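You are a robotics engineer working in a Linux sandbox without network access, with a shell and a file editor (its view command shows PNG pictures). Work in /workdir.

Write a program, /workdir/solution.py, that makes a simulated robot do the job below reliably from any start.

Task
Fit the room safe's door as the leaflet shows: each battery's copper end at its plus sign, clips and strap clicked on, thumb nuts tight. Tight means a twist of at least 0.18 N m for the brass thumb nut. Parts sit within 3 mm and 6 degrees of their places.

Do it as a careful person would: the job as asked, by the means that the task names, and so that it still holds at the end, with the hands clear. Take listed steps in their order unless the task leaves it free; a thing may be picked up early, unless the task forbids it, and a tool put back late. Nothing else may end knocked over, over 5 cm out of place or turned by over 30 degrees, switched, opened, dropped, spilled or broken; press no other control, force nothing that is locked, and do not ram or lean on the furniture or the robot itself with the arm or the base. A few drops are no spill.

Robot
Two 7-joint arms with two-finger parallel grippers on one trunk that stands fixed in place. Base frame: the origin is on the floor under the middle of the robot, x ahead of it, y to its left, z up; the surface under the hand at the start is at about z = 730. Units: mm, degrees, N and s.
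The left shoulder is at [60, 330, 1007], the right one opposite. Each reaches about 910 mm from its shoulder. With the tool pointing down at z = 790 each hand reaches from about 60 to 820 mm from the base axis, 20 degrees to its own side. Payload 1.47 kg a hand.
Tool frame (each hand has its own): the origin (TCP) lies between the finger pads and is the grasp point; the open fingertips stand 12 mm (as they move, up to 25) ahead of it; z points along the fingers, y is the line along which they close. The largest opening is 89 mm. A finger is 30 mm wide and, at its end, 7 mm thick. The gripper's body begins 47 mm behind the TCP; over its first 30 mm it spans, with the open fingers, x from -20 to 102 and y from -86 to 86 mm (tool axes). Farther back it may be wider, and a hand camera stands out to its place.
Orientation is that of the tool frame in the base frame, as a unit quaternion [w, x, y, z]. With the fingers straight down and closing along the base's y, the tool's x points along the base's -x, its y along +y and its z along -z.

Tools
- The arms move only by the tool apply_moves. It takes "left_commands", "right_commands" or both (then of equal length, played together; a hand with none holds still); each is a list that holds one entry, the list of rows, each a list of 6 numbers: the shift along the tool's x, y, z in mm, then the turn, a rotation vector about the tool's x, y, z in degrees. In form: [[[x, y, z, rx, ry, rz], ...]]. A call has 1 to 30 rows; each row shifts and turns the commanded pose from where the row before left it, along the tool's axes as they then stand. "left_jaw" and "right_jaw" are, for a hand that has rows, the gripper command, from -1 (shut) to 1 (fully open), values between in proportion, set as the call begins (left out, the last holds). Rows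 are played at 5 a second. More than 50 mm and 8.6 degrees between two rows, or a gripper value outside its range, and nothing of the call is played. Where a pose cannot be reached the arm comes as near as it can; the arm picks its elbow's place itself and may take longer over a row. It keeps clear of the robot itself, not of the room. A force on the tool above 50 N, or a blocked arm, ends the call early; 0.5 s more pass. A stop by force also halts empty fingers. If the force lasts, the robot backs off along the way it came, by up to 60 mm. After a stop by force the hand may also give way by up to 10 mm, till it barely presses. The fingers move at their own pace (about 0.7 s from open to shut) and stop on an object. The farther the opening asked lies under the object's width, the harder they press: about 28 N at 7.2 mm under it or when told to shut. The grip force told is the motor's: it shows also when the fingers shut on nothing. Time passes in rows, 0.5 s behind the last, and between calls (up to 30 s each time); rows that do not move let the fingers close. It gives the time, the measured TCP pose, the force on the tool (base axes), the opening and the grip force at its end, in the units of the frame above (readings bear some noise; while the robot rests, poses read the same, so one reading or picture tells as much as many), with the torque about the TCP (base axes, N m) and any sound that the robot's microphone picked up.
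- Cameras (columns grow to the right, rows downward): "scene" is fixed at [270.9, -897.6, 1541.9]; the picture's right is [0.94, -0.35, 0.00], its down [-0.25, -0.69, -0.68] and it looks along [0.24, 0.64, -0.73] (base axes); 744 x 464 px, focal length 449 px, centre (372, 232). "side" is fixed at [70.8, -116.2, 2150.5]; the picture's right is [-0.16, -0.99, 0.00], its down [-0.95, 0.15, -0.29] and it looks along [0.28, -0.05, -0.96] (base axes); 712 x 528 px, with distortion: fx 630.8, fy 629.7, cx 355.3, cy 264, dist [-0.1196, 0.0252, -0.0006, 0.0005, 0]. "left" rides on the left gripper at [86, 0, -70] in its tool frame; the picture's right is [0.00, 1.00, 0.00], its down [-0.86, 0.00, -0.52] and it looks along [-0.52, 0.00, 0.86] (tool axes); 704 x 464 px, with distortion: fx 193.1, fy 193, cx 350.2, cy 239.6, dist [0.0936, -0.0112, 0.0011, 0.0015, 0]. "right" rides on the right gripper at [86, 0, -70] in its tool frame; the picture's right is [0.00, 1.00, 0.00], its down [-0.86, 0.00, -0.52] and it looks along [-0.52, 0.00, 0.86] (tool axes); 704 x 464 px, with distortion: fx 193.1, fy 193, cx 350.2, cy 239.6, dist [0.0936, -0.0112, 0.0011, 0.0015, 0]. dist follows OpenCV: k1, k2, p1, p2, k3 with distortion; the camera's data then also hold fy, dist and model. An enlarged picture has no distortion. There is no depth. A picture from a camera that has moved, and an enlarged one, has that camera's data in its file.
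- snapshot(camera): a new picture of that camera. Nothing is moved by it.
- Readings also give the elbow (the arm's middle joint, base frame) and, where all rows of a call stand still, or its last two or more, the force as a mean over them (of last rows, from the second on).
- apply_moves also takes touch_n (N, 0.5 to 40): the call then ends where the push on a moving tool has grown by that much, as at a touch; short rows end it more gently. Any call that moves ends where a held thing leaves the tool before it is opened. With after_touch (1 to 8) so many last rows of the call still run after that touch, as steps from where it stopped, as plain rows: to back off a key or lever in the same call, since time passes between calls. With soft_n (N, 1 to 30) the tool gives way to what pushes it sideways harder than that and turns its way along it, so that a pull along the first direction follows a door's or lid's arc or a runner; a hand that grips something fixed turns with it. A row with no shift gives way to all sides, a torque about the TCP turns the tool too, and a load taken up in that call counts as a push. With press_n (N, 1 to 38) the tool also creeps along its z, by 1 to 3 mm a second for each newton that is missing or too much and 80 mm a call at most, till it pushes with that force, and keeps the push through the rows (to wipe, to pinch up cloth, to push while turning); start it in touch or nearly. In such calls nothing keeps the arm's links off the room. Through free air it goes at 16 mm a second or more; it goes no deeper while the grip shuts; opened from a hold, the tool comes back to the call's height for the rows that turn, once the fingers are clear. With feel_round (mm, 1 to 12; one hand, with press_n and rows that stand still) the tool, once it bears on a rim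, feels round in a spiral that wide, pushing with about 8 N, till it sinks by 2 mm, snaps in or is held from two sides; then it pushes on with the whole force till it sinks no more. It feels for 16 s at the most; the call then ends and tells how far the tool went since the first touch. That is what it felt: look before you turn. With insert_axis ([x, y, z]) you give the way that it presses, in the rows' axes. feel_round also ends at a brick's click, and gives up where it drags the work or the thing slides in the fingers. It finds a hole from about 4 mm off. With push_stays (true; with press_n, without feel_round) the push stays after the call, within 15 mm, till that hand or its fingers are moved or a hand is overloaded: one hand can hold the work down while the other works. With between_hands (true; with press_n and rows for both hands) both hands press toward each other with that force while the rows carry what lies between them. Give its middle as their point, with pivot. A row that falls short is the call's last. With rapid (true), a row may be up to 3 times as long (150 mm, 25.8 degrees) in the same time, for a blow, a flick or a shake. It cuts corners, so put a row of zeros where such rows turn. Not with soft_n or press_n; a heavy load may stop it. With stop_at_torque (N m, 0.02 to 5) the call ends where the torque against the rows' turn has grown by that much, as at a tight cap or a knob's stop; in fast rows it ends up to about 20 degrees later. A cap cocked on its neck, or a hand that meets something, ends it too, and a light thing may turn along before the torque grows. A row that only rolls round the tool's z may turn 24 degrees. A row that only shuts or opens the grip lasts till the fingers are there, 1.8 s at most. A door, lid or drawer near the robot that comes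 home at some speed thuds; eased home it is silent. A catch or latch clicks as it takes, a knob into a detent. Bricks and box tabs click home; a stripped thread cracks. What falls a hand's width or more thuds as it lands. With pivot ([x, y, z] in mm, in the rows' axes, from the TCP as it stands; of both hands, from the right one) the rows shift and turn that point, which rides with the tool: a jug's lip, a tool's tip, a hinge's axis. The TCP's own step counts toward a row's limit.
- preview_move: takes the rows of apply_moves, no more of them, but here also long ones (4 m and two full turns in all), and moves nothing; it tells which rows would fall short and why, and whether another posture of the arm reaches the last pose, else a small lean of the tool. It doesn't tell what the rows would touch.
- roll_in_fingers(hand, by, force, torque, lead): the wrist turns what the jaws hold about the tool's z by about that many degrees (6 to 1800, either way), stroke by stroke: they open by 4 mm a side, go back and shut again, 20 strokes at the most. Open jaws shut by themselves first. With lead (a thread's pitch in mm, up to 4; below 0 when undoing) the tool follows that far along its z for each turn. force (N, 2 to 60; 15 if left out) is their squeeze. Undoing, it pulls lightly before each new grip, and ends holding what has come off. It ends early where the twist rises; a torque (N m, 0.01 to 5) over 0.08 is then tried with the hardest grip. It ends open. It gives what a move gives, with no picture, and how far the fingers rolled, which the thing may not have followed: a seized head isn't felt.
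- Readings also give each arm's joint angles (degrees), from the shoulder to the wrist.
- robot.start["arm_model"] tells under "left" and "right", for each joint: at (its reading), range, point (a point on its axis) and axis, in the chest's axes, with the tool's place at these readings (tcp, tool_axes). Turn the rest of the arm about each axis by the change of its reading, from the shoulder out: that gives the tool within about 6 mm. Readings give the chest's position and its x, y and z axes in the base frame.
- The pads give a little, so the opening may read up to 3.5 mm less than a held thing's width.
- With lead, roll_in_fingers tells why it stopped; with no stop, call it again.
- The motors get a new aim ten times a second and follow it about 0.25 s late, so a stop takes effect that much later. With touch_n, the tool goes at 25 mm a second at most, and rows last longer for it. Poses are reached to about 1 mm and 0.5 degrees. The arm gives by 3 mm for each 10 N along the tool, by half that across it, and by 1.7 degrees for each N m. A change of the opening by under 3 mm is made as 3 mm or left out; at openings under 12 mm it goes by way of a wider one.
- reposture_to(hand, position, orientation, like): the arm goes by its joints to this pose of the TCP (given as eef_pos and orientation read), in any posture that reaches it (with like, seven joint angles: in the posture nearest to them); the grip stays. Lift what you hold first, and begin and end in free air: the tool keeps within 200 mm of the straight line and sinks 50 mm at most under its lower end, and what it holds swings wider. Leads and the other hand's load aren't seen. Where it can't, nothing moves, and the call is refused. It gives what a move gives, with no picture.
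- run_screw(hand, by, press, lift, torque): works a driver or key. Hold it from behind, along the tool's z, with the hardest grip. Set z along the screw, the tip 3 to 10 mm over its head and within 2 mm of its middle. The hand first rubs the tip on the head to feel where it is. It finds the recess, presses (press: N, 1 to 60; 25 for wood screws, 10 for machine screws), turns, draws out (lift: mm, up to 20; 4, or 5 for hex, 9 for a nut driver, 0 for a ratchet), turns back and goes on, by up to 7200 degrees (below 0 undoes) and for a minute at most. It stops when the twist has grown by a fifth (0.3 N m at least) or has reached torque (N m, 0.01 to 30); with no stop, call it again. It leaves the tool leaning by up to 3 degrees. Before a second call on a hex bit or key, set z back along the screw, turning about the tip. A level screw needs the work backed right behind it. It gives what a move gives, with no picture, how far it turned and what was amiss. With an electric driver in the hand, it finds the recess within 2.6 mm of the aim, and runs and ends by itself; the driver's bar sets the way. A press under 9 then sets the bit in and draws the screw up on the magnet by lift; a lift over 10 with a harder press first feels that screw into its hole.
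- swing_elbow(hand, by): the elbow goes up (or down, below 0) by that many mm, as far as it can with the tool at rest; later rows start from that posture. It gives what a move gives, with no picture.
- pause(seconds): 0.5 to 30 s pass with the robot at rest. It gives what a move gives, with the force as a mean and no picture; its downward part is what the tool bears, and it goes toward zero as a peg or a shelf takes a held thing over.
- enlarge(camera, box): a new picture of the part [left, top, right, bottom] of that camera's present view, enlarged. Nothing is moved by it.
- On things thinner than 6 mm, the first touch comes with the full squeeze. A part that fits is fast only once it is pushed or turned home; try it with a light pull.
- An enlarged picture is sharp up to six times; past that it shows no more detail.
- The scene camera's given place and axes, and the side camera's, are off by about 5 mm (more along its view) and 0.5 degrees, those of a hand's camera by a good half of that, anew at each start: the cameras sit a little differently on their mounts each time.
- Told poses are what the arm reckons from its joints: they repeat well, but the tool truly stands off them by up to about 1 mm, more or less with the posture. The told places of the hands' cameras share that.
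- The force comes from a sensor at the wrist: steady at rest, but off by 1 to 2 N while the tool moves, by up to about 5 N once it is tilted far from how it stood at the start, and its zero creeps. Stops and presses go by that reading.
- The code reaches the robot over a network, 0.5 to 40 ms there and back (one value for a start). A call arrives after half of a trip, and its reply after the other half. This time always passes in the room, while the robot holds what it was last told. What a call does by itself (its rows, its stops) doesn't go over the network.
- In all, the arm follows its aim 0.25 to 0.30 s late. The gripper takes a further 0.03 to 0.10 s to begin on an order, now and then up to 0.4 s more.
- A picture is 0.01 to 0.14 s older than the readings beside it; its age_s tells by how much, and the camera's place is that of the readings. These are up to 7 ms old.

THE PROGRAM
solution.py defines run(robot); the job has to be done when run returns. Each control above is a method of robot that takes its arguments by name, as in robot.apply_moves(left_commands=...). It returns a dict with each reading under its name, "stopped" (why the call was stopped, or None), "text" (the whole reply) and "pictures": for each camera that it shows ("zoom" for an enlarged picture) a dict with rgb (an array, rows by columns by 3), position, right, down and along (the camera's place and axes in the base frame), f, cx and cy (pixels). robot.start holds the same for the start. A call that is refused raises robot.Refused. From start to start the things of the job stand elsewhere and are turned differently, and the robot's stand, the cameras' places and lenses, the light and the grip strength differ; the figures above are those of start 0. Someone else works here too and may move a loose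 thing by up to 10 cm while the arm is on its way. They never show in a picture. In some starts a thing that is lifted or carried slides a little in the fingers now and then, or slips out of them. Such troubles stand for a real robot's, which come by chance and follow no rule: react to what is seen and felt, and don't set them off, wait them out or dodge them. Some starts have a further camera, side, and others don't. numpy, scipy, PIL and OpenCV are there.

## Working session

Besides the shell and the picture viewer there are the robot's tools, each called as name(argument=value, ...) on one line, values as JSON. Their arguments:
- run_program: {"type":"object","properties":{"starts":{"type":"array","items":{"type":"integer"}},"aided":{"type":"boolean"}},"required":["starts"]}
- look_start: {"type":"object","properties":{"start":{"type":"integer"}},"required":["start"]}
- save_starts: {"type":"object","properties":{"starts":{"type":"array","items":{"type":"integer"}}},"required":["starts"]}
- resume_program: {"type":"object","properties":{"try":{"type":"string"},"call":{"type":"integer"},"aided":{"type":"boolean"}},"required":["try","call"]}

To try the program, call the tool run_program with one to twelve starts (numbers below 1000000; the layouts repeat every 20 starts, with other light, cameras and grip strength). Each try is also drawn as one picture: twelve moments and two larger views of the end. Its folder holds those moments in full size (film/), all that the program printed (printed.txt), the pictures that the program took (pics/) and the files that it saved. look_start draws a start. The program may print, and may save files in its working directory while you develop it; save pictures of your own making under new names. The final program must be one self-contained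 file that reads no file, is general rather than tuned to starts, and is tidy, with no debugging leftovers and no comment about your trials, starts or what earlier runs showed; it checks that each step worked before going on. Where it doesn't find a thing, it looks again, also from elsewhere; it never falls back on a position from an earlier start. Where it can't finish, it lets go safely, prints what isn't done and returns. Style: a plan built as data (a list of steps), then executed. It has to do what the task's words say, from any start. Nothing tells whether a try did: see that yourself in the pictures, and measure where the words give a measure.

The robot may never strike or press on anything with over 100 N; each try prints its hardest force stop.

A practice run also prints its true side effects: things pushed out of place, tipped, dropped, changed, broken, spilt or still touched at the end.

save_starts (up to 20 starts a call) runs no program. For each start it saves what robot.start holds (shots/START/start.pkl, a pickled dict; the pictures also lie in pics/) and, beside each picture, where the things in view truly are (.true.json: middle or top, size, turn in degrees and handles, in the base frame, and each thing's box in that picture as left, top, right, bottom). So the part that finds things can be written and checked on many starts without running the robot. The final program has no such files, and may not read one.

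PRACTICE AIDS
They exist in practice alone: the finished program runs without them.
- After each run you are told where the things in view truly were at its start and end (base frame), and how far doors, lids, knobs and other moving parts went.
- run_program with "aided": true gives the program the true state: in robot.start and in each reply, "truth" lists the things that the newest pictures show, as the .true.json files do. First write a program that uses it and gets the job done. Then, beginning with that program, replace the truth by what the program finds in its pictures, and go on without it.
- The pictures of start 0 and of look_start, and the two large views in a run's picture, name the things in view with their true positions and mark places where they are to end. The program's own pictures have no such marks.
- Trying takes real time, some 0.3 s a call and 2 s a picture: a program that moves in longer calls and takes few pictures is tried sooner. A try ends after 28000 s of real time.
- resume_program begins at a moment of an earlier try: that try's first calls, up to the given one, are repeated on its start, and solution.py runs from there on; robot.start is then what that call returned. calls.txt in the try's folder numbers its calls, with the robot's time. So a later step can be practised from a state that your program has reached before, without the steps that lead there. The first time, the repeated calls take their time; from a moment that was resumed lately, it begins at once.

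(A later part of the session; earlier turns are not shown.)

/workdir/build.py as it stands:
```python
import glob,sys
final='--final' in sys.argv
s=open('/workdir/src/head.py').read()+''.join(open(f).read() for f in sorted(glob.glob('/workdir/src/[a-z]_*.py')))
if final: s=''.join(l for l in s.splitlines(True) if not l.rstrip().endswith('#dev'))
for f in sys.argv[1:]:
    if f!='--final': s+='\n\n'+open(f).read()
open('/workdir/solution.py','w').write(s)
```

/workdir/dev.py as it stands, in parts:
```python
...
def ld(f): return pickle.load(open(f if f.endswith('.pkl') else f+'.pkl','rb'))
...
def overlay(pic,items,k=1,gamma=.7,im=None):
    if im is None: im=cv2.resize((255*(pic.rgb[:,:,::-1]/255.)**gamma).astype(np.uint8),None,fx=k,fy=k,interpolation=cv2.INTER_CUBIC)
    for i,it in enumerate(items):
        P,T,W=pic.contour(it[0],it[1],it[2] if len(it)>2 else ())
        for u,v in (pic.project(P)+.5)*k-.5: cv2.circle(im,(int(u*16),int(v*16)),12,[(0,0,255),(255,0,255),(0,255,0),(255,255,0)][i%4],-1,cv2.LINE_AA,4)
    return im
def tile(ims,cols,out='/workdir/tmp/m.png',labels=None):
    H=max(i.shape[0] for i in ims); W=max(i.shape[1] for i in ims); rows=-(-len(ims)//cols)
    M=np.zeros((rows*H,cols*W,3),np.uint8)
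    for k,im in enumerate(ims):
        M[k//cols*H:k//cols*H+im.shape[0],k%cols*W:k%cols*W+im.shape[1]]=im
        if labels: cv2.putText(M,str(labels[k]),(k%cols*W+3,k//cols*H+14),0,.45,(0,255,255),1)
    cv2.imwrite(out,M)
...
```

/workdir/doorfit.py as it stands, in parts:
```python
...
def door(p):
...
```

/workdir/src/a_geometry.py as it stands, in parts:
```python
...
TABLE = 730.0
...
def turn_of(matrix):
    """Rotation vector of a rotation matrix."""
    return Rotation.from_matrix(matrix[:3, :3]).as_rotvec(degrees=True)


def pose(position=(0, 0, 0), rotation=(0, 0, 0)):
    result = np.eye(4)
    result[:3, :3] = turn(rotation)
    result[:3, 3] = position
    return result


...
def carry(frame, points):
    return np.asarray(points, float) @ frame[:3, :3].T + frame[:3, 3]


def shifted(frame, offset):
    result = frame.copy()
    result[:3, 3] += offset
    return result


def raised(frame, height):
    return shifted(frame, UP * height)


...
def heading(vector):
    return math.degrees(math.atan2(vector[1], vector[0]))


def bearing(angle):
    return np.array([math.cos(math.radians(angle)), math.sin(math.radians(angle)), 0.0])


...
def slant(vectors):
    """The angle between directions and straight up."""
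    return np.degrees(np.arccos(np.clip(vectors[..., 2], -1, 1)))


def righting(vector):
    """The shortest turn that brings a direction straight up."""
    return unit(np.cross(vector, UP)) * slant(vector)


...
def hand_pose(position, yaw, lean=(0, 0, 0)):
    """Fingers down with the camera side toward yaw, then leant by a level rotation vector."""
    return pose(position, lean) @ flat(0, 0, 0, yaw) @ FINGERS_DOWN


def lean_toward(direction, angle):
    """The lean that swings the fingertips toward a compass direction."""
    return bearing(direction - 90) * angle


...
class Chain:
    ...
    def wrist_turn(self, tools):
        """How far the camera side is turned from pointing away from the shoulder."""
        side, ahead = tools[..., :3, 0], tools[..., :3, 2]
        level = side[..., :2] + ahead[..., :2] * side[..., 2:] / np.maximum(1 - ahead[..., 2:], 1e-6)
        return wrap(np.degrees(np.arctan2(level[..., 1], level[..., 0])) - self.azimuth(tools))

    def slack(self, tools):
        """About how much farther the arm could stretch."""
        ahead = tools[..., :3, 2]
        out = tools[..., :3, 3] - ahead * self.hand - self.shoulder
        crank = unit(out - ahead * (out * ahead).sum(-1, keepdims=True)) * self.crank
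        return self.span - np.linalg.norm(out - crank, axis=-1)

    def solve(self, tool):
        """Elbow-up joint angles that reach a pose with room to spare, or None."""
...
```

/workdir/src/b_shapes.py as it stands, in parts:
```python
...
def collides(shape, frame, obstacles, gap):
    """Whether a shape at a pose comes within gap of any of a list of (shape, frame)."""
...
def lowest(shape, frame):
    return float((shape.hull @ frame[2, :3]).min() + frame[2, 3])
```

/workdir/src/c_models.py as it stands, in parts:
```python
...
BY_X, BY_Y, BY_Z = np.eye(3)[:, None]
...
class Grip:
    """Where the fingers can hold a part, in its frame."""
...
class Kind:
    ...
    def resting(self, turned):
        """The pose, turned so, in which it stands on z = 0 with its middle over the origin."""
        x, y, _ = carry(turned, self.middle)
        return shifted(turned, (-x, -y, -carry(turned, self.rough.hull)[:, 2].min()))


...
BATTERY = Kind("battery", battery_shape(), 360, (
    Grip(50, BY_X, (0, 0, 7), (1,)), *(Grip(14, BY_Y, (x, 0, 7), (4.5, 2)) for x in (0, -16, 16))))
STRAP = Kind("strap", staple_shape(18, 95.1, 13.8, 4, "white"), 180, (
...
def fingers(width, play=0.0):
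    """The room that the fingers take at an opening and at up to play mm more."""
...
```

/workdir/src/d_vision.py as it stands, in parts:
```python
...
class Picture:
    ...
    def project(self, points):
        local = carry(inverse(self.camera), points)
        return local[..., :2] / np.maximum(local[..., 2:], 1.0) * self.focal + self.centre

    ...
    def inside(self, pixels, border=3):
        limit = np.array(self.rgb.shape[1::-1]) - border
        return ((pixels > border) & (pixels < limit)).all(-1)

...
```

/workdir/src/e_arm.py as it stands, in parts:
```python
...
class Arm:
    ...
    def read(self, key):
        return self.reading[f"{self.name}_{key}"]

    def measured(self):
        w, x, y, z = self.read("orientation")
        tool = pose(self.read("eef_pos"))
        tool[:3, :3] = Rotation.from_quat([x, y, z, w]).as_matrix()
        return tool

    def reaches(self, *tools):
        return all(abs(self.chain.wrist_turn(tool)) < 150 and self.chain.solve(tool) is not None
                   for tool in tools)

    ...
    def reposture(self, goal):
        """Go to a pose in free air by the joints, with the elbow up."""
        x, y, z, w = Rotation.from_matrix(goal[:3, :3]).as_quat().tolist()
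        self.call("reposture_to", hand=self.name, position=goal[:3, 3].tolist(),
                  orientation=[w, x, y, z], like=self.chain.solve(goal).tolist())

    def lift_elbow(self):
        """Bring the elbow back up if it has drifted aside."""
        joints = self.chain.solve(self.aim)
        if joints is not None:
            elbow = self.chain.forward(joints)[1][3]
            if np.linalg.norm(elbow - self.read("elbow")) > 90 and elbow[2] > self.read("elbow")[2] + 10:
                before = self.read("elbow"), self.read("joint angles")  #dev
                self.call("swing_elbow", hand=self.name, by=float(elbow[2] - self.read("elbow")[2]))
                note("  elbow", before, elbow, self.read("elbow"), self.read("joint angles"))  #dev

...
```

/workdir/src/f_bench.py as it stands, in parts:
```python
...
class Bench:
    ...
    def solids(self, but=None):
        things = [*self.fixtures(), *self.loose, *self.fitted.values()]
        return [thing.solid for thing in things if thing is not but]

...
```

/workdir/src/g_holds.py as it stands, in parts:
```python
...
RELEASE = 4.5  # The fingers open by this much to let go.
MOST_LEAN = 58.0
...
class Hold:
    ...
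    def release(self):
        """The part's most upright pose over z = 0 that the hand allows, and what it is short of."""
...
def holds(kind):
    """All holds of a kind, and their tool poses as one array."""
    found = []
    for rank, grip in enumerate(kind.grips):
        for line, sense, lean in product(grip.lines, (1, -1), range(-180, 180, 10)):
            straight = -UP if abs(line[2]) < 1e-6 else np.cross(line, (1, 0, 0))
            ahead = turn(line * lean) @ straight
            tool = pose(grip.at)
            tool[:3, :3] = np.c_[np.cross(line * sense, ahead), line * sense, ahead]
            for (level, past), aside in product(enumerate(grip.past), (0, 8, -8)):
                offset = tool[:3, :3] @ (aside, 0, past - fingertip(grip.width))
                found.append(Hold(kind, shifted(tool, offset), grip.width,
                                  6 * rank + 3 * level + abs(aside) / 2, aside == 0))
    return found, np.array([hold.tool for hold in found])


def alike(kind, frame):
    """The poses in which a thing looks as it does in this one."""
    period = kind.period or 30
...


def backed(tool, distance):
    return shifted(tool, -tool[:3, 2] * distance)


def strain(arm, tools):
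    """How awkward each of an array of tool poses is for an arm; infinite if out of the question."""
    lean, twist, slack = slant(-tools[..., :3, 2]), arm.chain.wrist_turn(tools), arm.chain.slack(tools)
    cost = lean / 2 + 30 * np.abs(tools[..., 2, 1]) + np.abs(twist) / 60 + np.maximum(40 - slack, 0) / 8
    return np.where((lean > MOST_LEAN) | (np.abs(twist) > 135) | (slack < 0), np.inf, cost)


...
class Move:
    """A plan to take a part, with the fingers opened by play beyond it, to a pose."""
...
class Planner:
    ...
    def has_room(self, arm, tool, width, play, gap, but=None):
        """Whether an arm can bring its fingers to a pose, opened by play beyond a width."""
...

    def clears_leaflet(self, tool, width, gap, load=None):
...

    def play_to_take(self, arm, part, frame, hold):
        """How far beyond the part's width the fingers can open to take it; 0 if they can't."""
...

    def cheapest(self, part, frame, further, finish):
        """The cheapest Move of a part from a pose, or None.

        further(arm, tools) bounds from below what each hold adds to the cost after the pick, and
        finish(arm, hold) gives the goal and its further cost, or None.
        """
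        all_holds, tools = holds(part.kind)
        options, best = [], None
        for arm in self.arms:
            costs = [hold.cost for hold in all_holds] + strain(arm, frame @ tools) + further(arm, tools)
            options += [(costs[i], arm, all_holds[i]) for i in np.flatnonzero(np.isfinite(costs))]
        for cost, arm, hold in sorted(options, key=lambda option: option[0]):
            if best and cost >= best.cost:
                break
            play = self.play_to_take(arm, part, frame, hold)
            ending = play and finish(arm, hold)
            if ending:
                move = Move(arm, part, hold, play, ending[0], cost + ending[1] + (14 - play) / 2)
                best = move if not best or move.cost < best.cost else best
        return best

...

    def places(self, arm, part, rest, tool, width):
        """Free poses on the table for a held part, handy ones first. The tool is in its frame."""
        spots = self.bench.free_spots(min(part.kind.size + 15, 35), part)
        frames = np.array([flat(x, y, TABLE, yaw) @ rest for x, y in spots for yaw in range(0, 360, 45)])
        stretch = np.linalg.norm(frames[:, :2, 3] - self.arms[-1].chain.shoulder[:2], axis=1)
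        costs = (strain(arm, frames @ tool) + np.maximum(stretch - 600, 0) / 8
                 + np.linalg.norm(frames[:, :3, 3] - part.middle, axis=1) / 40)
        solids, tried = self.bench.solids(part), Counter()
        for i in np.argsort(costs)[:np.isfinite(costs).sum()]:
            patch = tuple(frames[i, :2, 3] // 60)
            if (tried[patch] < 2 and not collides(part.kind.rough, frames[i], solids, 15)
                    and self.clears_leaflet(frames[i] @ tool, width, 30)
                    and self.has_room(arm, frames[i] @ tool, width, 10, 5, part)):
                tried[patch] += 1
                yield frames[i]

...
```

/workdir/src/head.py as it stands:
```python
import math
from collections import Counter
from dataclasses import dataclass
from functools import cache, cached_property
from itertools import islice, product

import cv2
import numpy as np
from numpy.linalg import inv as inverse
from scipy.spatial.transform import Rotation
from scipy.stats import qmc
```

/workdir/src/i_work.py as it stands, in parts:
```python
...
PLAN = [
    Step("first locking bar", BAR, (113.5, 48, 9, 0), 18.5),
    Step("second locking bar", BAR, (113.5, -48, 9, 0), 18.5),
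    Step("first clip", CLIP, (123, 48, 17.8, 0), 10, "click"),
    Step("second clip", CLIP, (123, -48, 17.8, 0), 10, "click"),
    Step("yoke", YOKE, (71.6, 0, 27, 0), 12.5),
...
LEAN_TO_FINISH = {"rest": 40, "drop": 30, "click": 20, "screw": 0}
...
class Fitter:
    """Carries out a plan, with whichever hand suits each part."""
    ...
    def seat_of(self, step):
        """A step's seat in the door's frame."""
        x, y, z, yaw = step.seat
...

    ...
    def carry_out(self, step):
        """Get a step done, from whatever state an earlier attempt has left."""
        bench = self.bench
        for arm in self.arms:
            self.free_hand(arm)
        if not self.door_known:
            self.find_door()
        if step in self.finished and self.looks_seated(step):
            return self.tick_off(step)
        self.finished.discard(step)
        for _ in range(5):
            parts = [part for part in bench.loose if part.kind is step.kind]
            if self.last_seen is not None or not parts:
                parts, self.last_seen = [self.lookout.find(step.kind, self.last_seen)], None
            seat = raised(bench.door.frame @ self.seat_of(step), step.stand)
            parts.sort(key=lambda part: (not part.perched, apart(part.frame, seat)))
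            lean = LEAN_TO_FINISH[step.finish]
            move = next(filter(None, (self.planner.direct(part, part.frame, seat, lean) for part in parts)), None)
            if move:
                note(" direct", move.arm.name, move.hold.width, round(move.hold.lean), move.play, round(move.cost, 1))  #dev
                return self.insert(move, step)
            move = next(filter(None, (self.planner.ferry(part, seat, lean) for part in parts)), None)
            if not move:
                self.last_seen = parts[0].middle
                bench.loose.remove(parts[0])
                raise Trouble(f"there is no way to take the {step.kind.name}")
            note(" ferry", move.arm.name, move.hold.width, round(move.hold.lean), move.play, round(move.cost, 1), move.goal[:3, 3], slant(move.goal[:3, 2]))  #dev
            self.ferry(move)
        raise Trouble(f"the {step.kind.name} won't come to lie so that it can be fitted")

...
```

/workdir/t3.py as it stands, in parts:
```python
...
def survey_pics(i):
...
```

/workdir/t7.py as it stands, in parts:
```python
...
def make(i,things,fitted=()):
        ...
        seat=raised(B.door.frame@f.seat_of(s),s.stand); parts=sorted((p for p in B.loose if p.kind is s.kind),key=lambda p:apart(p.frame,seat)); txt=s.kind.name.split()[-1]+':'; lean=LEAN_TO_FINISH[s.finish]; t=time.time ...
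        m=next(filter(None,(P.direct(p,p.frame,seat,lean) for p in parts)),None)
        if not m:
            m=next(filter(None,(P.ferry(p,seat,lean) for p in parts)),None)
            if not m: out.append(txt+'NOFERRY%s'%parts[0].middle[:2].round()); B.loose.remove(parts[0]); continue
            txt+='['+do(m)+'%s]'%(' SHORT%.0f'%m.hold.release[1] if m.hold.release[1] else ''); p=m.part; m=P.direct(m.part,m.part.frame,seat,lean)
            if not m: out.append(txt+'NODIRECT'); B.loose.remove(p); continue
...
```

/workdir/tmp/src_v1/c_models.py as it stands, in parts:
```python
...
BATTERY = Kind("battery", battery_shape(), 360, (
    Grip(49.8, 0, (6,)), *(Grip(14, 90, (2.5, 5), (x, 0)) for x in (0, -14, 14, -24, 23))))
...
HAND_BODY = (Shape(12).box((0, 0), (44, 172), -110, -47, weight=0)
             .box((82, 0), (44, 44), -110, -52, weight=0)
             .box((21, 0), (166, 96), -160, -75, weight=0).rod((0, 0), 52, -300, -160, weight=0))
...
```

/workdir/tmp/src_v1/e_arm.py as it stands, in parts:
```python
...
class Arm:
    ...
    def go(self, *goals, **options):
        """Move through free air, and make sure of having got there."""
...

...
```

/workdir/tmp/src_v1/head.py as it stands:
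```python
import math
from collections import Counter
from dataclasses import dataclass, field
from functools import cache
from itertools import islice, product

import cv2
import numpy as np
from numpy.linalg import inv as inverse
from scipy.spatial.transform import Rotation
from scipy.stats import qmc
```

View /workdir/tmp/m.png

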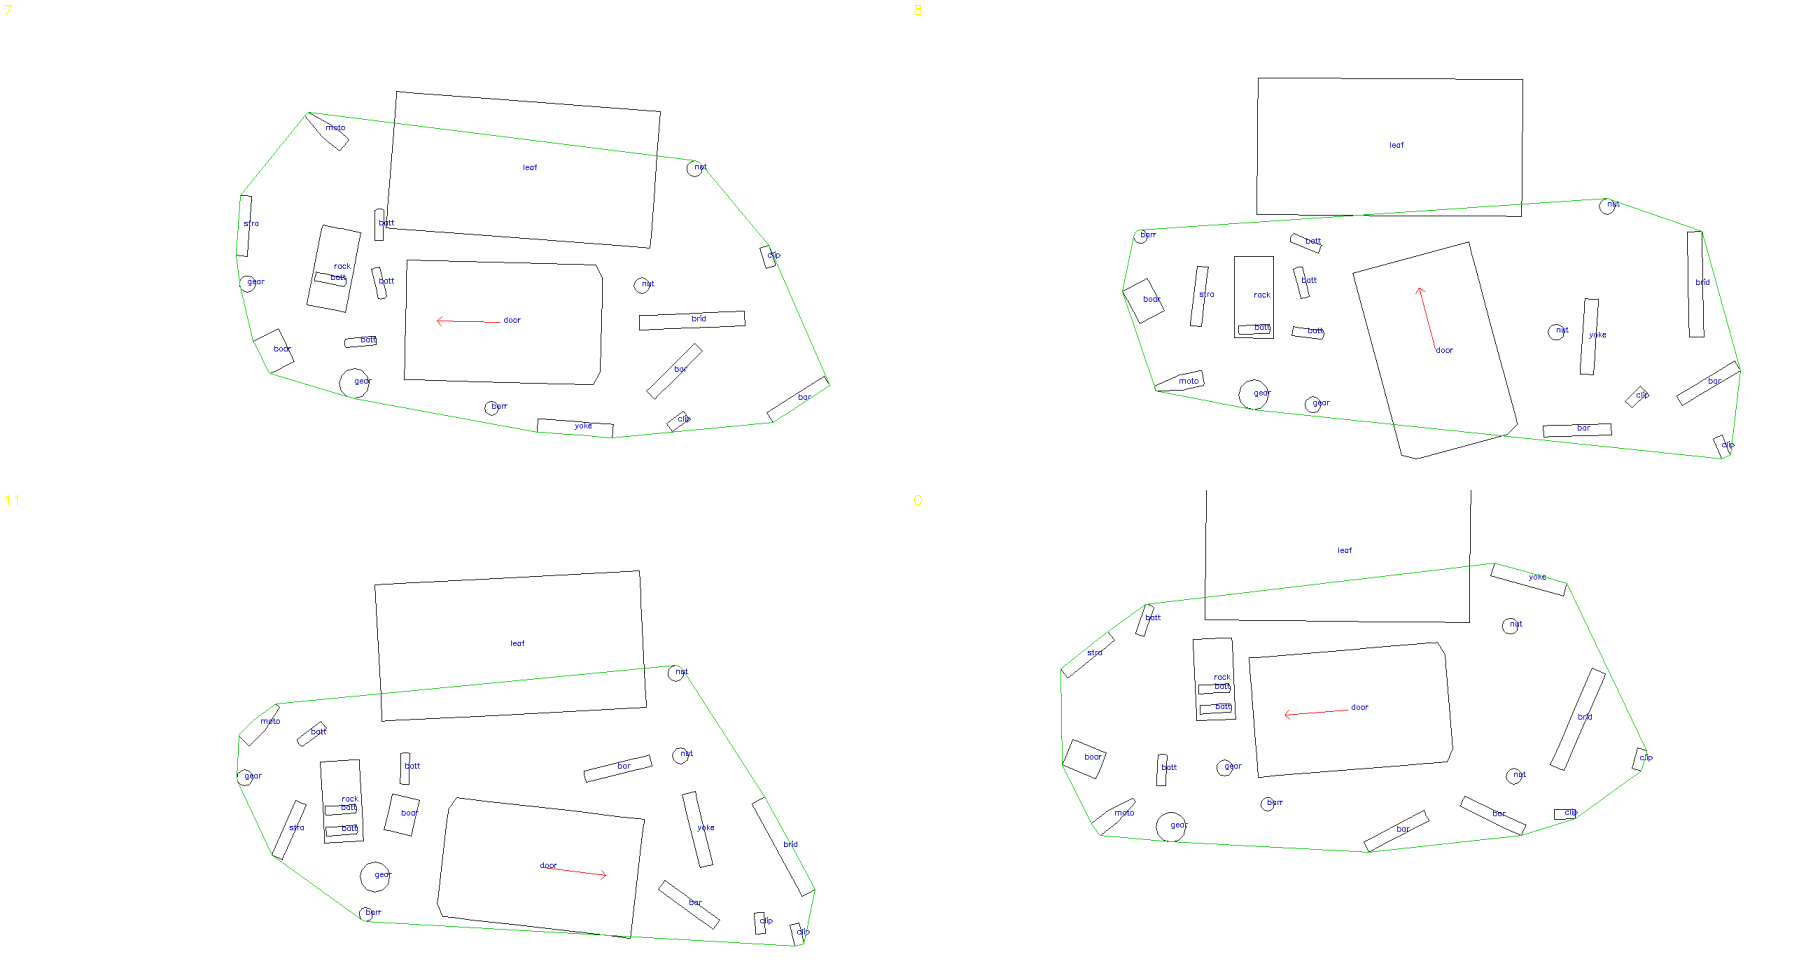

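```bash
cd /workdir && export OMP_NUM_THREADS=1 OPENBLAS_NUM_THREADS=1 && cat > t2.py <<'E'
from t7 import *
from t3 import survey_pics
Bs=ld('tmp/benches.pkl')
f=make(7,Bs[7]); B=f.bench
P=survey_pics(7)
ims=[]
for p in P:
    px=p.project(np.array([[593,-102,737.]]))[0]
    print(px,p.rgb.shape)
    if p.inside(px[None],20)[0]:
        im=overlay(p,[B.leaflet.solid],k=3)
        x,y=(px*3).astype(int); im=np.pad(im,((300,300),(300,300),(0,0)))[y:y+600,x:x+600]; ims.append(im)
tile(ims,3)
b=[t for t in B.loose if t.kind is BATTERY]
for t in b: print(t.middle, (inverse(B.leaflet.frame)@t.frame)[:3,3], heading((inverse(B.leaflet.frame)@t.frame)[:3,0]))
E
python t2.py
```

```text
[582.78 350.19] (461, 704, 3)
[622.98  71.3 ] (461, 704, 3)
[-95.35 343.73] (461, 704, 3)
[-174.92   69.  ] (461, 704, 3)
[214.92  65.54] (461, 704, 3)
[238.24 346.58] (461, 704, 3)
[ 592.94 -102.14  737.1 ] [  1.73 221.28   0.1 ] 3.5476788078727406
[407.08 -72.26 736.99] [-185.99  236.92   -0.11] 99.8695846410862
[ 500.21 -102.08  737.02] [-90.92 214.2   -0.04] -162.36364956313673
[506.25 -25.   743.  ] [-90.74 291.44   5.97] -96.88054526134093
```

View /workdir/tmp/m.png

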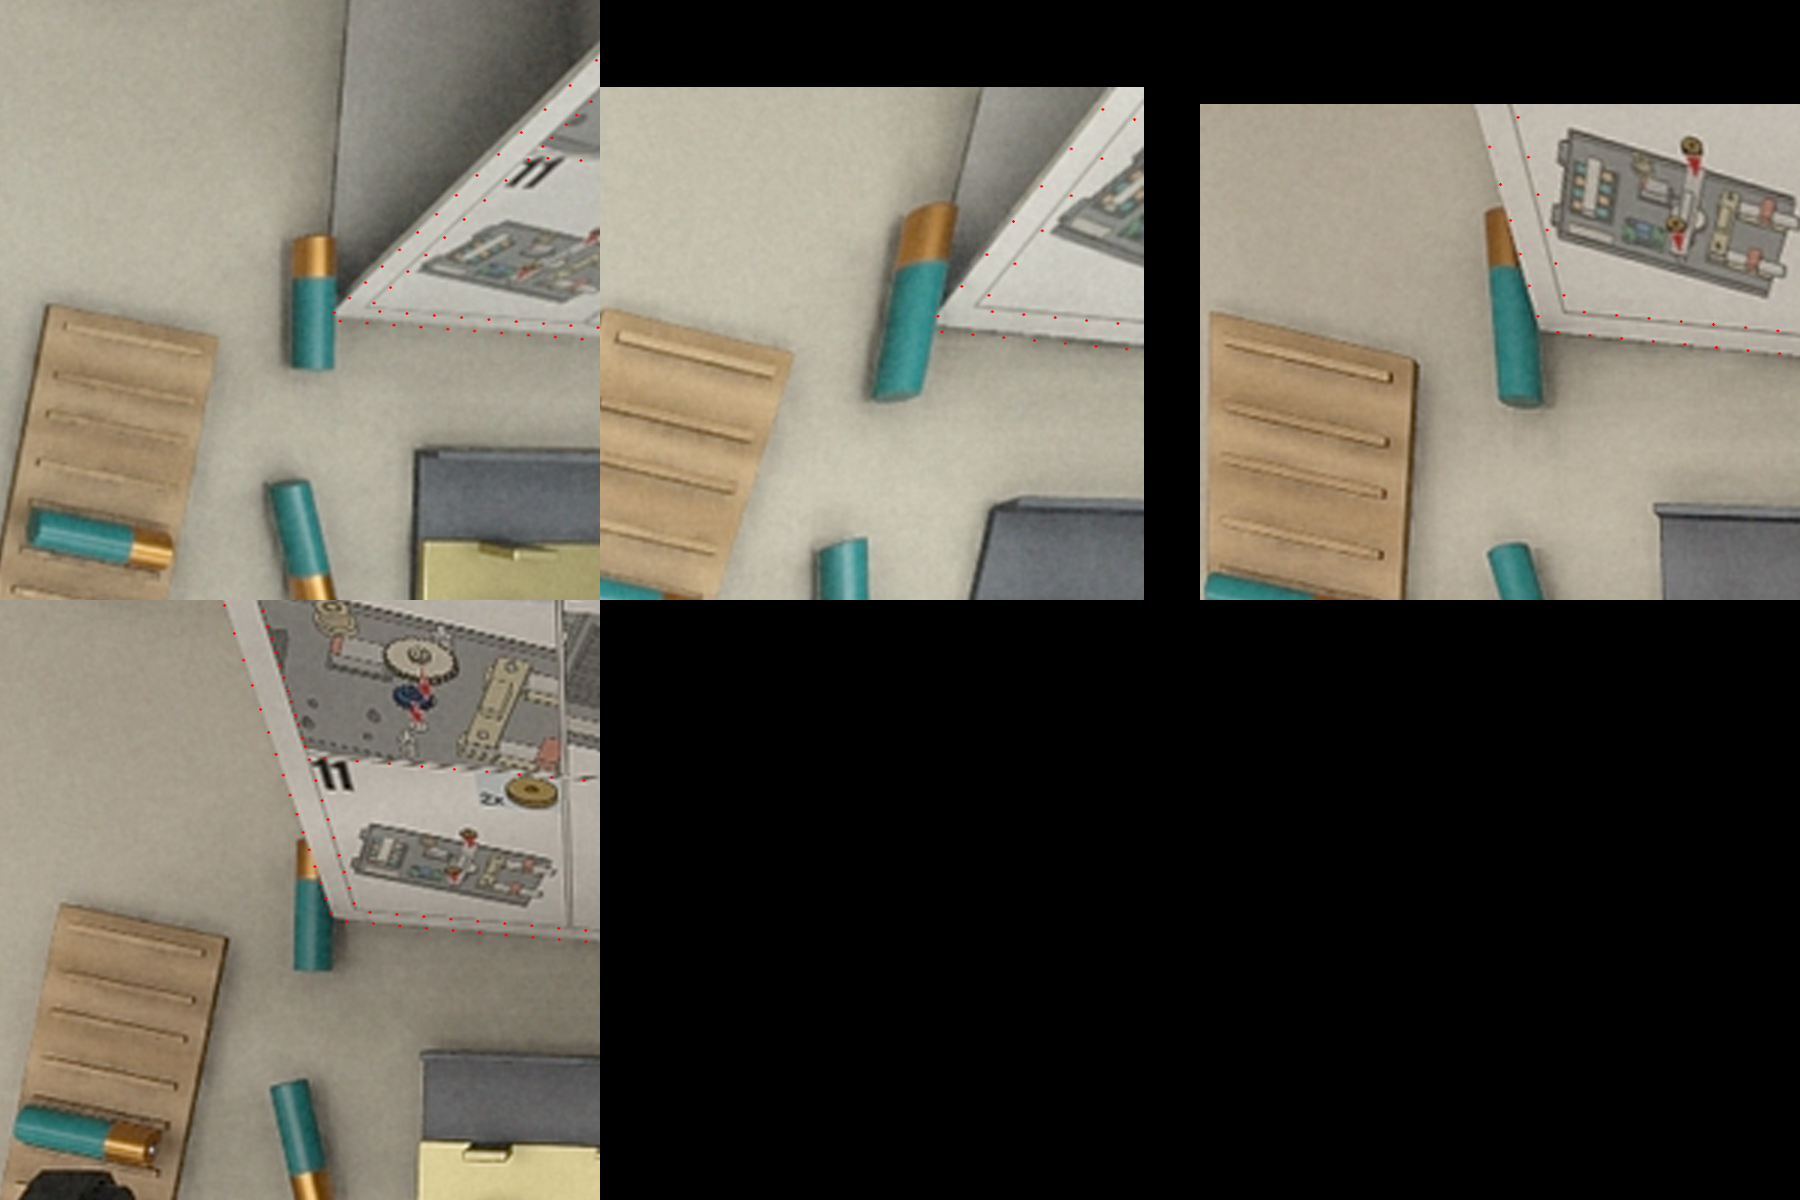

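```bash
cd /workdir && export OMP_NUM_THREADS=1 OPENBLAS_NUM_THREADS=1 && cat > t2.py <<'E'
from t7 import *
Bs=ld('tmp/benches.pkl')
f=make(7,Bs[7]); B=f.bench; P=f.planner
part=[t for t in B.loose if t.kind is BATTERY][0]
H,T=holds(BATTERY)
for arm in f.arms:
    st=strain(arm,part.frame@T)
    for i in np.flatnonzero(np.isfinite(st)):
        h=H[i]; pl=P.play_to_take(arm,part,part.frame,h)
        if pl: print(arm.name,h.width,h.cost,round(h.lean),pl,h.tool[:3,3],h.release[1],st[i].round(1))
print('--')
for h in H:
    if h.width==14 and h.lean<21 and abs(h.cost-16)<7 and h.tool[0,3]<-18:
        tool=part.frame@h.tool; arm=f.arms[1]; sh=fingers(14,5)
        print(h.cost,round(h.lean),h.tool[:3,3],strain(arm,tool).round(1),lowest(sh,tool)-730,P.clears_leaflet(tool,19,8),collides(sh,tool,B.solids(part),.7),collides(HAND_BODY,tool,B.solids(part),5),h.possible)
E
python t2.py
```

```text
--
12.0 20 [-23.1    0.    26.51] inf -2.2547665010342826 False True False True
16.0 20 [-30.62   0.    23.78] inf -4.990959372999214 True False False True
15.0 20 [-23.96   0.    28.86] inf 0.09446144244213883 False False False True
19.0 20 [-31.48   0.    26.13] inf -2.6417314295227925 True False False True
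12.0 10 [-19.61   0.    27.45] inf 0.06778883537640468 False True False True
16.0 10 [-27.48   0.    26.06] inf -1.3214298344828421 True False False True
15.0 10 [-20.04   0.    29.91] inf 2.5298063858181195 False True False True
19.0 10 [-27.92   0.    28.52] inf 1.140587715958759 True False False True
16.0 0 [-24.     0.    27.77] inf 2.6041083680331667 True False False True
19.0 0 [-24.     0.    30.27] inf 5.104108368010884 True False False True
16.0 10 [-20.27   0.    28.84] inf 1.457059094733495 False False True True
19.0 10 [-19.84   0.    31.3 ] inf 3.9190803093088107 False False True True
12.0 20 [-23.1    0.    26.51] 10.4 -2.2547665010342826 False True True True
16.0 20 [-30.62   0.    23.78] 10.4 -4.990959372999214 False False False True
15.0 20 [-23.96   0.    28.86] 10.4 0.09446144244213883 False False True True
19.0 20 [-31.48   0.    26.13] 10.4 -2.6417314295227925 True False False True
12.0 10 [-19.61   0.    27.45] 5.4 0.06778883537640468 False True True True
16.0 10 [-27.48   0.    26.06] 5.4 -1.3214298344828421 False False True True
15.0 10 [-20.04   0.    29.91] 5.4 2.5298063858181195 False True True True
19.0 10 [-27.92   0.    28.52] 5.4 1.140587715958759 False False True True
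16.0 0 [-24.     0.    27.77] 0.4 2.6041083680331667 False False True True
19.0 0 [-24.     0.    30.27] 0.4 5.104108368010884 False False True True
16.0 10 [-20.27   0.    28.84] 5.4 1.457059094733495 False False True True
19.0 10 [-19.84   0.    31.3 ] 5.4 3.9190803093088107 False False True True
```

```bash
cd /workdir && export OMP_NUM_THREADS=1 OPENBLAS_NUM_THREADS=1 && cat > t2.py <<'E'
from t7 import *
Bs=ld('tmp/benches.pkl')
f=make(7,Bs[7]); B=f.bench; P=f.planner
a=f.arms[1]; print(a.chain.limits)
for yaw in range(-180,180,30):
    T=hand_pose((550,-200,760),yaw); print(yaw,a.chain.wrist_turn(T).round(),a.chain.solve(T))
for l in (20,40):
  for d in (0,90,180,270):
    T=hand_pose((550,-200,760),150,lean_toward(d,l)); print(l,d,a.chain.wrist_turn(T).round(),a.chain.solve(T))
E
python t2.py
```

```text
[[-175.  175.]
 [-116.  118.]
 [-175.  175.]
 [  -3.  181.]
 [-175.  175.]
 [ -95.  178.]
 [-175.  175.]]
-180 165.0 [  14.86   25.87    0.    120.17   -0.     33.96 -165.12]
-150 -165.0 [ 14.86  25.88   0.   120.16  -0.    33.96 164.88]
-120 -135.0 [ 14.86  25.88   0.   120.16  -0.    33.97 134.88]
-90 -105.0 [ 14.86  25.89   0.   120.15  -0.    33.97 104.88]
-60 -75.0 [ 14.87  25.89   0.   120.14  -0.    33.97  74.89]
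-30 -45.0 [ 14.87  25.89   0.   120.14  -0.    33.97  44.89]
0 -15.0 [ 14.87  25.89   0.   120.15  -0.    33.97  14.9 ]
30 15.0 [ 14.88  25.88   0.   120.15  -0.    33.97 -15.1 ]
60 45.0 [ 14.88  25.88   0.   120.16  -0.    33.96 -45.1 ]
90 75.0 [ 14.88  25.87   0.   120.17  -0.    33.96 -75.1 ]
120 105.0 [  14.87   25.87    0.    120.18   -0.     33.96 -105.11]
150 135.0 [  14.87   25.87    0.    120.18   -0.     33.96 -135.11]
20 0 135.0 [ 10.91  22.23   0.   134.   -42.34   5.54 -97.51]
20 90 135.0 None
20 180 135.0 [  13.03   37.79    0.     97.47    4.91   64.35 -139.84]
20 270 135.0 [  21.31   30.34    0.    112.16  -25.39   47.94 -109.82]
40 0 135.0 [  13.79   22.93    0.    128.62 -140.1    13.82    1.59]
40 90 135.0 [  1.71  29.77   0.   118.62  59.04  48.43 164.41]
40 180 135.0 [  11.25   56.97    0.     66.67    7.25   95.76 -140.59]
40 270 135.0 [ 28.69  39.25   0.   100.81 -37.74  67.1  -97.68]
```

```bash
cd /workdir && export OMP_NUM_THREADS=1 OPENBLAS_NUM_THREADS=1 && python - <<'E'
s=open('src/g_holds.py').read()
a=s.index("    def cheapest(self"); b=s.index("    def places(self")
s=s[:a]+'''    def cheapest(self, part, frame, further, suits, finish):
        """The cheapest Move of a part from a pose, or None.

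        further(arm) bounds from below what each hold adds to the cost after the pick, suits(arm, hold)
        is a first sieve, and finish(arm, hold) gives the goal and its further cost, or None.
        """
        all_holds, tools, own_costs = holds(part.kind)
        options, best = [], None
        for arm in self.arms:
            costs = own_costs + strain(arm, frame @ tools) + further(arm)
            options += [(costs[i], arm, all_holds[i]) for i in np.flatnonzero(np.isfinite(costs))]
        for cost, arm, hold in sorted(options, key=lambda option: option[0]):
            if best and cost >= best.cost:
                break
            play = suits(arm, hold) and self.play_to_take(arm, part, frame, hold)
            ending = play and finish(arm, hold)
            if ending:
                move = Move(arm, part, hold, play, ending[0], cost + ending[1] + (14 - play) / 2)
                best = move if not best or move.cost < best.cost else best
        return best

    def direct(self, part, seat, most_lean):
        """A function that gives the best Move of a part from any pose to its seat, or None."""
        seats, tools = np.array(alike(part.kind, seat)), holds(part.kind)[1]

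        @cache
        def further(arm):
            placing = strain(arm, seats[:, None] @ tools).min(0)
            return np.where(slant(-tools[:, :3, 2]) > most_lean + 0.1, np.inf, placing)

        @cache
        def finish(arm, hold):
            costs = strain(arm, seats @ hold.tool)
            for i in np.argsort(costs)[:np.isfinite(costs).sum() * (hold.centred or most_lean > 0)]:
                if self.has_room(arm, seats[i] @ hold.tool, hold.width, RELEASE, 0.3, part):
                    return seats[i], costs[i] - costs.min()
            return None

        return lambda frame: self.cheapest(part, frame, further, finish, finish)

    def ferry(self, part, direct):
        """The best Move that sets a part down so that a direct one can follow; or None."""
        lean, tries = slant(-holds(part.kind)[1][:, :3, 2]), iter(range(150))

        def suits(arm, hold):
            return hold.release[1] <= max(40, part.tilt - 55)

        def finish(arm, hold):
            rest, shortfall = hold.release
            for frame, _, _ in zip(self.places(arm, part, rest, hold.tool, hold.width), range(20), tries):
                if direct(settled(part.kind, frame)):
                    return frame, 2 * (shortfall - max(hold.lean - MOST_LEAN, 0))
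            return None

        return self.cheapest(part, part.frame, lambda arm: lean / 2 + 2 * np.maximum(lean - MOST_LEAN, 0),
                             suits, finish)

'''+s[b:]
s=s.replace('''    """All holds of a kind, and their tool poses as one array."""''','''    """All holds of a kind, and their tool poses and costs as arrays."""''')
s=s.replace("return found, np.array([hold.tool for hold in found])","return found, np.array([hold.tool for hold in found]), np.array([hold.cost for hold in found])")
s=s.replace('''def backed(''','''def settled(kind, frame):
    """The pose in which a thing comes to stand upright on the table from this one."""
    middle = carry(frame, kind.middle)
    upright = pose(rotation=righting(frame[:3, 2])) @ shifted(frame, -frame[:3, 3])
    return shifted(kind.resting(upright), (*middle[:2], TABLE))


def backed(''')
s=s.replace('''    cost = lean / 2 + 30 * np.abs(tools[..., 2, 1]) + np.abs(twist) / 60 + np.maximum(40 - slack, 0) / 8
    return np.where((lean > MOST_LEAN) | (np.abs(twist) > 135) | (slack < 0), np.inf, cost)''','''    cost = (lean / 2 + 30 * np.abs(tools[..., 2, 1]) + np.maximum(40 - slack, 0) / 8
            + np.maximum(twist / 60, (twist - 125) / 2))
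    return np.where((lean > MOST_LEAN) | (twist > 152) | (slack < 0), np.inf, cost)''')
s=s.replace("lean, twist, slack = slant(-tools[..., :3, 2]), arm.chain.wrist_turn(tools), arm.chain.slack(tools)","lean, slack = slant(-tools[..., :3, 2]), arm.chain.slack(tools)\n    twist = np.abs(arm.chain.wrist_turn(tools))")
open('src/g_holds.py','w').write(s)
s=open('src/e_arm.py').read()
s=s.replace("abs(self.chain.wrist_turn(tool)) < 150","abs(self.chain.wrist_turn(tool)) < 160")
open('src/e_arm.py','w').write(s)
s=open('src/i_work.py').read()
s=s.replace('''            lean = LEAN_TO_FINISH[step.finish]
            move = next(filter(None, (self.planner.direct(part, part.frame, seat, lean) for part in parts)), None)
''','''            directs = [(part, self.planner.direct(part, seat, LEAN_TO_FINISH[step.finish])) for part in parts]
            move = next(filter(None, (direct(part.frame) for part, direct in directs)), None)
''')
s=s.replace("(self.planner.ferry(part, seat, lean) for part in parts)","(self.planner.ferry(*option) for option in directs)")
open('src/i_work.py','w').write(s)
s=open('src/c_models.py').read()
s=s.replace("Grip(50, BY_X, (0, 0, 7), (1,)),","Grip(50, BY_X, (0, 0, 7), (1, -2)),")
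open('src/c_models.py','w').write(s)
s=open('t7.py').read()
s=s.replace("m=next(filter(None,(P.direct(p,p.frame,seat,lean) for p in parts)),None)","D=[(p,P.direct(p,seat,lean)) for p in parts]; m=next(filter(None,(d(p.frame) for p,d in D)),None)")
s=s.replace("(P.ferry(p,seat,lean) for p in parts)","(P.ferry(*o) for o in D)").replace("m=P.direct(m.part,m.part.frame,seat,lean)","p.frame=settled(p.kind,p.frame); m=P.direct(p,seat,lean)(p.frame)")
open('t7.py','w').write(s)
E
(timeout 500 python t7.py 0 1 2 3 4 5 6 7 8 9 > tmp/t7a.txt 2>&1 & timeout 500 python t7.py 10 11 12 13 14 15 16 17 18 19 > tmp/t7b.txt 2>&1; wait); cat tmp/t7a.txt tmp/t7b.txt | sed 's/ [a-z]*:[lr]0\/0\/14\b//g'
```

```text
0 3s yoke:r10/10/14~ board:r4/0/14 battery:r0/0/9 battery:[l9/0/9]r0/0/14 battery:[l0/0/14]r0/0/14 strap:[l0/0/14]r0/0/14~
1 1s battery:l4/0/5~
2 1s~ motor:r0/0/9 battery:l0/0/9
3 1s battery:l0/0/9 battery:r0/0/9~
4 1s battery:r0/0/9 battery:l3/10/14~~~
5 2s~ gear:l13/10/14~ battery:r0/0/9 strap:r4/19/14
6 1s battery:l3/0/14
7 3s~ yoke:r3/10/14 motor:r4/10/14~ battery:r0/0/9 battery:[l19/0/14]r0/0/14 nut:[r3/10/14~]r0/0/14~
8 1s battery:r3/10/14 battery:r3/10/14 strap:r4/10/14
9 1s bar:r0/0/9 bridge:r4/0/14~~
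10 2s battery:r0/0/9 battery:l0/0/9 strap:l4/10/14~~
11 5s board:r4/0/14 battery:l0/0/9 battery:r0/0/9 nut:NOFERRY[ 659. -573.]
12 1s battery:l0/0/9 battery:r0/0/9
13 2s battery:l7/19/14~ battery:[l13/29/14]r0/0/14 strap:l4/19/14~
14 1s battery:r0/0/9 battery:r0/0/9 battery:r7/10/14 nut:[r7/10/14~]r0/0/14
15 1s board:l0/10/14 battery:[r9/10/14]r0/0/14
16 1s bar:r4/0/14~ battery:r0/0/9 battery:l3/0/14~~
17 1s clip:r6/0/14 motor:l7/19/14 battery:[r12/0/14~]r0/0/14
18 1s bar:r0/0/9 battery:l0/0/9~ battery:[l13/29/14~]r0/0/14~
19 10s bar:r0/10/14 gear:l13/10/5(9s) battery:r0/0/9
```

```bash
cd /workdir && export OMP_NUM_THREADS=1 OPENBLAS_NUM_THREADS=1 && cat > t2.py <<'E'
from t7 import *
Bs=ld('tmp/benches.pkl')
f=make(11,Bs[11]); B=f.bench; P=f.planner
seat=raised(B.door.frame@f.seat_of(PLAN[-1]),6.4); print(seat[:3,3])
a=f.arms[1]
for r in (150,200,220,250,280,300):
  for z in (790,830,900):
    T=hand_pose((60+r,-330,z),0); print(r,z,a.chain.solve(T))
for i in range(20):
    f=make(i,Bs[i]); D=f.bench.door.frame
    print(i,D[:2,3].round(),round(heading(D[:3,0])),'nearest seat to shoulder',min(np.linalg.norm((D@f.seat_of(s))[:2,3]-(60,-330)) for s in PLAN).round(), 'farthest',max(np.linalg.norm((D@f.seat_of(s))[:2,3]-(60,-330)) for s in PLAN).round(),'parts',min(np.linalg.norm(t.middle[:2]-(60,-330)) for t in f.bench.loose).round())
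E
python t2.py
```

```text
[ 276.23 -374.41  767.4 ]
150 790 None
150 830 None
150 900 None
200 790 None
200 830 None
200 900 [ -0.04 -58.53   0.   170.78   0.    67.75  -0.01]
220 790 None
220 830 None
220 900 [ -0.04 -51.69   0.   168.12   0.    63.57  -0.01]
250 790 [ -0.03 -21.83   0.   172.78   0.01  29.05  -0.01]
250 830 [ -0.04 -31.85   0.   170.69   0.    41.16  -0.01]
250 900 [ -0.04 -42.49   0.   163.79   0.    58.7   -0.01]
280 790 [ -0.03 -14.85   0.   167.08   0.01  27.77  -0.01]
280 830 [ -0.04 -23.82   0.   165.25   0.    38.56  -0.01]
280 900 [ -0.04 -34.27   0.   159.09   0.    55.19  -0.01]
300 790 [ -0.03 -10.78   0.   163.25   0.01  27.53  -0.01]
300 830 [ -0.03 -19.06   0.   161.58   0.    37.48  -0.01]
300 900 [ -0.04 -29.3    0.   155.8    0.    53.5   -0.01]
0 [ 601. -195.] 95 nearest seat to shoulder 480.0 farthest 635.0 parts 353.0
1 [ 431. -166.] -177 nearest seat to shoulder 274.0 farthest 520.0 parts 322.0
2 [ 466. -224.] -99 nearest seat to shoulder 340.0 farthest 507.0 parts 363.0
3 [ 444. -264.] -90 nearest seat to shoulder 315.0 farthest 471.0 parts 264.0
4 [ 479. -230.] -84 nearest seat to shoulder 357.0 farthest 511.0 parts 362.0
5 [ 439. -277.] 106 nearest seat to shoulder 309.0 farthest 452.0 parts 385.0
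6 [ 391. -165.] -90 nearest seat to shoulder 286.0 farthest 458.0 parts 216.0
7 [ 438. -294.] 89 nearest seat to shoulder 305.0 farthest 457.0 parts 226.0
8 [ 396. -334.] 15 nearest seat to shoulder 221.0 farthest 468.0 parts 309.0
9 [ 486. -178.] -89 nearest seat to shoulder 377.0 farthest 538.0 parts 304.0
10 [ 516. -253.] -101 nearest seat to shoulder 387.0 farthest 548.0 parts 288.0
11 [ 350. -363.] -97 nearest seat to shoulder 221.0 farthest 368.0 parts 330.0
12 [ 466. -241.] -92 nearest seat to shoulder 341.0 farthest 499.0 parts 283.0
13 [ 500. -245.] -170 nearest seat to shoulder 328.0 farthest 560.0 parts 323.0
14 [ 464. -273.] -91 nearest seat to shoulder 334.0 farthest 489.0 parts 292.0
15 [ 449. -265.] -78 nearest seat to shoulder 324.0 farthest 468.0 parts 421.0
16 [ 460. -221.] -94 nearest seat to shoulder 340.0 farthest 500.0 parts 252.0
17 [ 517. -314.] 7 nearest seat to shoulder 346.0 farthest 586.0 parts 378.0
18 [ 492. -165.] -90 nearest seat to shoulder 386.0 farthest 548.0 parts 338.0
19 [ 379. -296.] -88 nearest seat to shoulder 248.0 farthest 399.0 parts 189.0
```

```bash
cd /workdir && cat > x_tmp.py <<'E'
def run(robot):
    f=Fitter(robot,PLAN); P=f.planner
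    for arm in f.arms:
        arm.go(raised(arm.aim, max(0.0, arm.berth[2, 3] - arm.aim[2, 3])))
        arm.reposture(arm.berth)
    a=f.arms[1]
    for ang in (-12,40):
      for yaw in (0,-90):
        a.move(hand_pose(a.chain.shoulder*(1,1,0)+bearing(ang)*330+(0,0,900),yaw))
        for r in (300,260,240,220,200,180,160):
            T=hand_pose(a.chain.shoulder*(1,1,0)+bearing(ang)*r+(0,0,815),yaw); t=a.reading['time']
            s=a.move(T); m=inverse(T)@a.measured()
            ch=inverse(a.aim)@raised(T,-35)
            pv=robot.preview_move(right_commands=[[[*ch[:3,3].tolist(),*turn_of(ch).tolist()]]])
            print(ang,yaw,r,s,round(a.reading['time']-t,1),m[:3,3],turn_of(m),a.read('joint angles'),a.read('elbow'),'|',pv['text'][-260:].replace('\n',' '))
            if s or np.linalg.norm(m[:3,3])>5: a.aim=a.measured(); break
    print('\n'*1500)
E
python build.py x_dev.py x_tmp.py
```

```text
(no output)
```

run_program(starts=[11])

```text
start 11: the program ran to its end; ended at 42 s after 64 calls; force stops 0; side effects: none; picture: runs/014_start11/film.png
truly, at the start (base frame, mm): safe door middle [353.0, -356.0, 750.0], turned -97.0 degrees; locking bar middle [294.0, -593.0, 745.0], turned 54.0 degrees; locking bar middle [509.0, -481.0, 745.0], turned 105.0 degrees; yoke middle [414.0, -607.0, 738.0], turned 104.0 degrees; large gear middle [334.0, -96.0, 738.0], turned 1.0 degrees; small gear middle [493.0, 111.0, 738.0], turned -82.0 degrees; worm motor middle [582.0, 88.0, 740.0], turned -43.0 degrees; circuit board middle [433.0, -138.0, 739.0], turned 167.0 degrees; key barrel middle [278.0, -80.0, 743.0], turned 131.0 degrees; double-a battery middle [408.0, -43.0, 743.0], turned -87.0 degrees; double-a battery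 middle [441.0, -42.0, 743.0], turned -87.0 degrees; double-a battery middle [563.0, 8.0, 737.0], turned 127.0 degrees; double-a battery middle [511.0, -141.0, 737.0], turned -2.0 degrees; gear bridge middle [387.0, -744.0, 738.0], turned 119.0 degrees; guide clip middle [247.0, -765.0, 737.0], turned -78.0 degrees; guide clip middle [265.0, -706.0, 737.0], turned 97.0 degrees
truly, at the end (base frame, mm): safe door middle [353.0, -356.0, 750.0], turned -97.0 degrees; locking bar middle [294.0, -593.0, 745.0], turned 54.0 degrees; locking bar middle [509.0, -481.0, 745.0], turned 105.0 degrees; yoke middle [414.0, -607.0, 738.0], turned 104.0 degrees; large gear middle [334.0, -96.0, 738.0], turned 1.0 degrees; small gear middle [493.0, 111.0, 738.0], turned -82.0 degrees; worm motor middle [582.0, 88.0, 740.0], turned -43.0 degrees; circuit board middle [433.0, -138.0, 739.0], turned 167.0 degrees; key barrel middle [278.0, -80.0, 743.0], turned 131.0 degrees; double-a battery middle [408.0, -43.0, 743.0], turned -87.0 degrees; double-a battery middle [441.0, -42.0, 743.0], turned -87.0 degrees; double-a battery middle [563.0, 8.0, 737.0], turned 127.0 degrees; double-a battery middle [511.0, -141.0, 737.0], turned -2.0 degrees; gear bridge middle [387.0, -744.0, 738.0], turned 119.0 degrees; guide clip middle [247.0, -765.0, 737.0], turned -78.0 degrees; guide clip middle [265.0, -706.0, 737.0], turned 97.0 degrees
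 165.0, -60.1, 61.3, 173.0] [145.0, -549.2, 1189.8] | every row is in reach
40 -90 240 None 0.8 [-0.21  1.48 -0.1 ] [-0.16 -0.32 -0.08] [93.7, -58.2, -65.4, 168.7, -59.5, 63.1, 172.0] [123.0, -564.1, 1179.9] | every row is in reach
40 -90 220 None 0.7 [-0.16  1.96  0.1 ] [-0.16 -0.32 -0.08] [88.5, -62.7, -62.6, 172.5, -59.1, 66.0, 171.1] [100.1, -580.0, 1163.0] | every row is in reach
40 -90 200 None 0.8 [-0.62  1.44  0.  ] [-0.16 -0.32 -0.08] [82.8, -67.2, -59.3, 176.3, -57.8, 68.9, 169.2] [72.0, -593.1, 1144.8] | every row is in reach
40 -90 180 None 0.8 [-0.37  1.62 -0.3 ] [ 0. -0.  0.] [76.9, -73.8, -56.2, 180.2, -56.2, 73.6, 167.1] [41.1, -605.9, 1117.0] | every row is in reach
40 -90 160 None 1.0 [-1.43  0.1  -1.2 ] [-0.65 -0.32  0.08] [84.0, -102.7, -68.5, 181.0, -67.6, 102.1, 175.2] [77.8, -624.0, 960.8] | right hand would fall short: row 1 (row 1: joint 4, 7 at its end (1 is at the shoulder); short by 35.0 mm and 0.0 degrees; another posture of the arm reaches the last pose)
```

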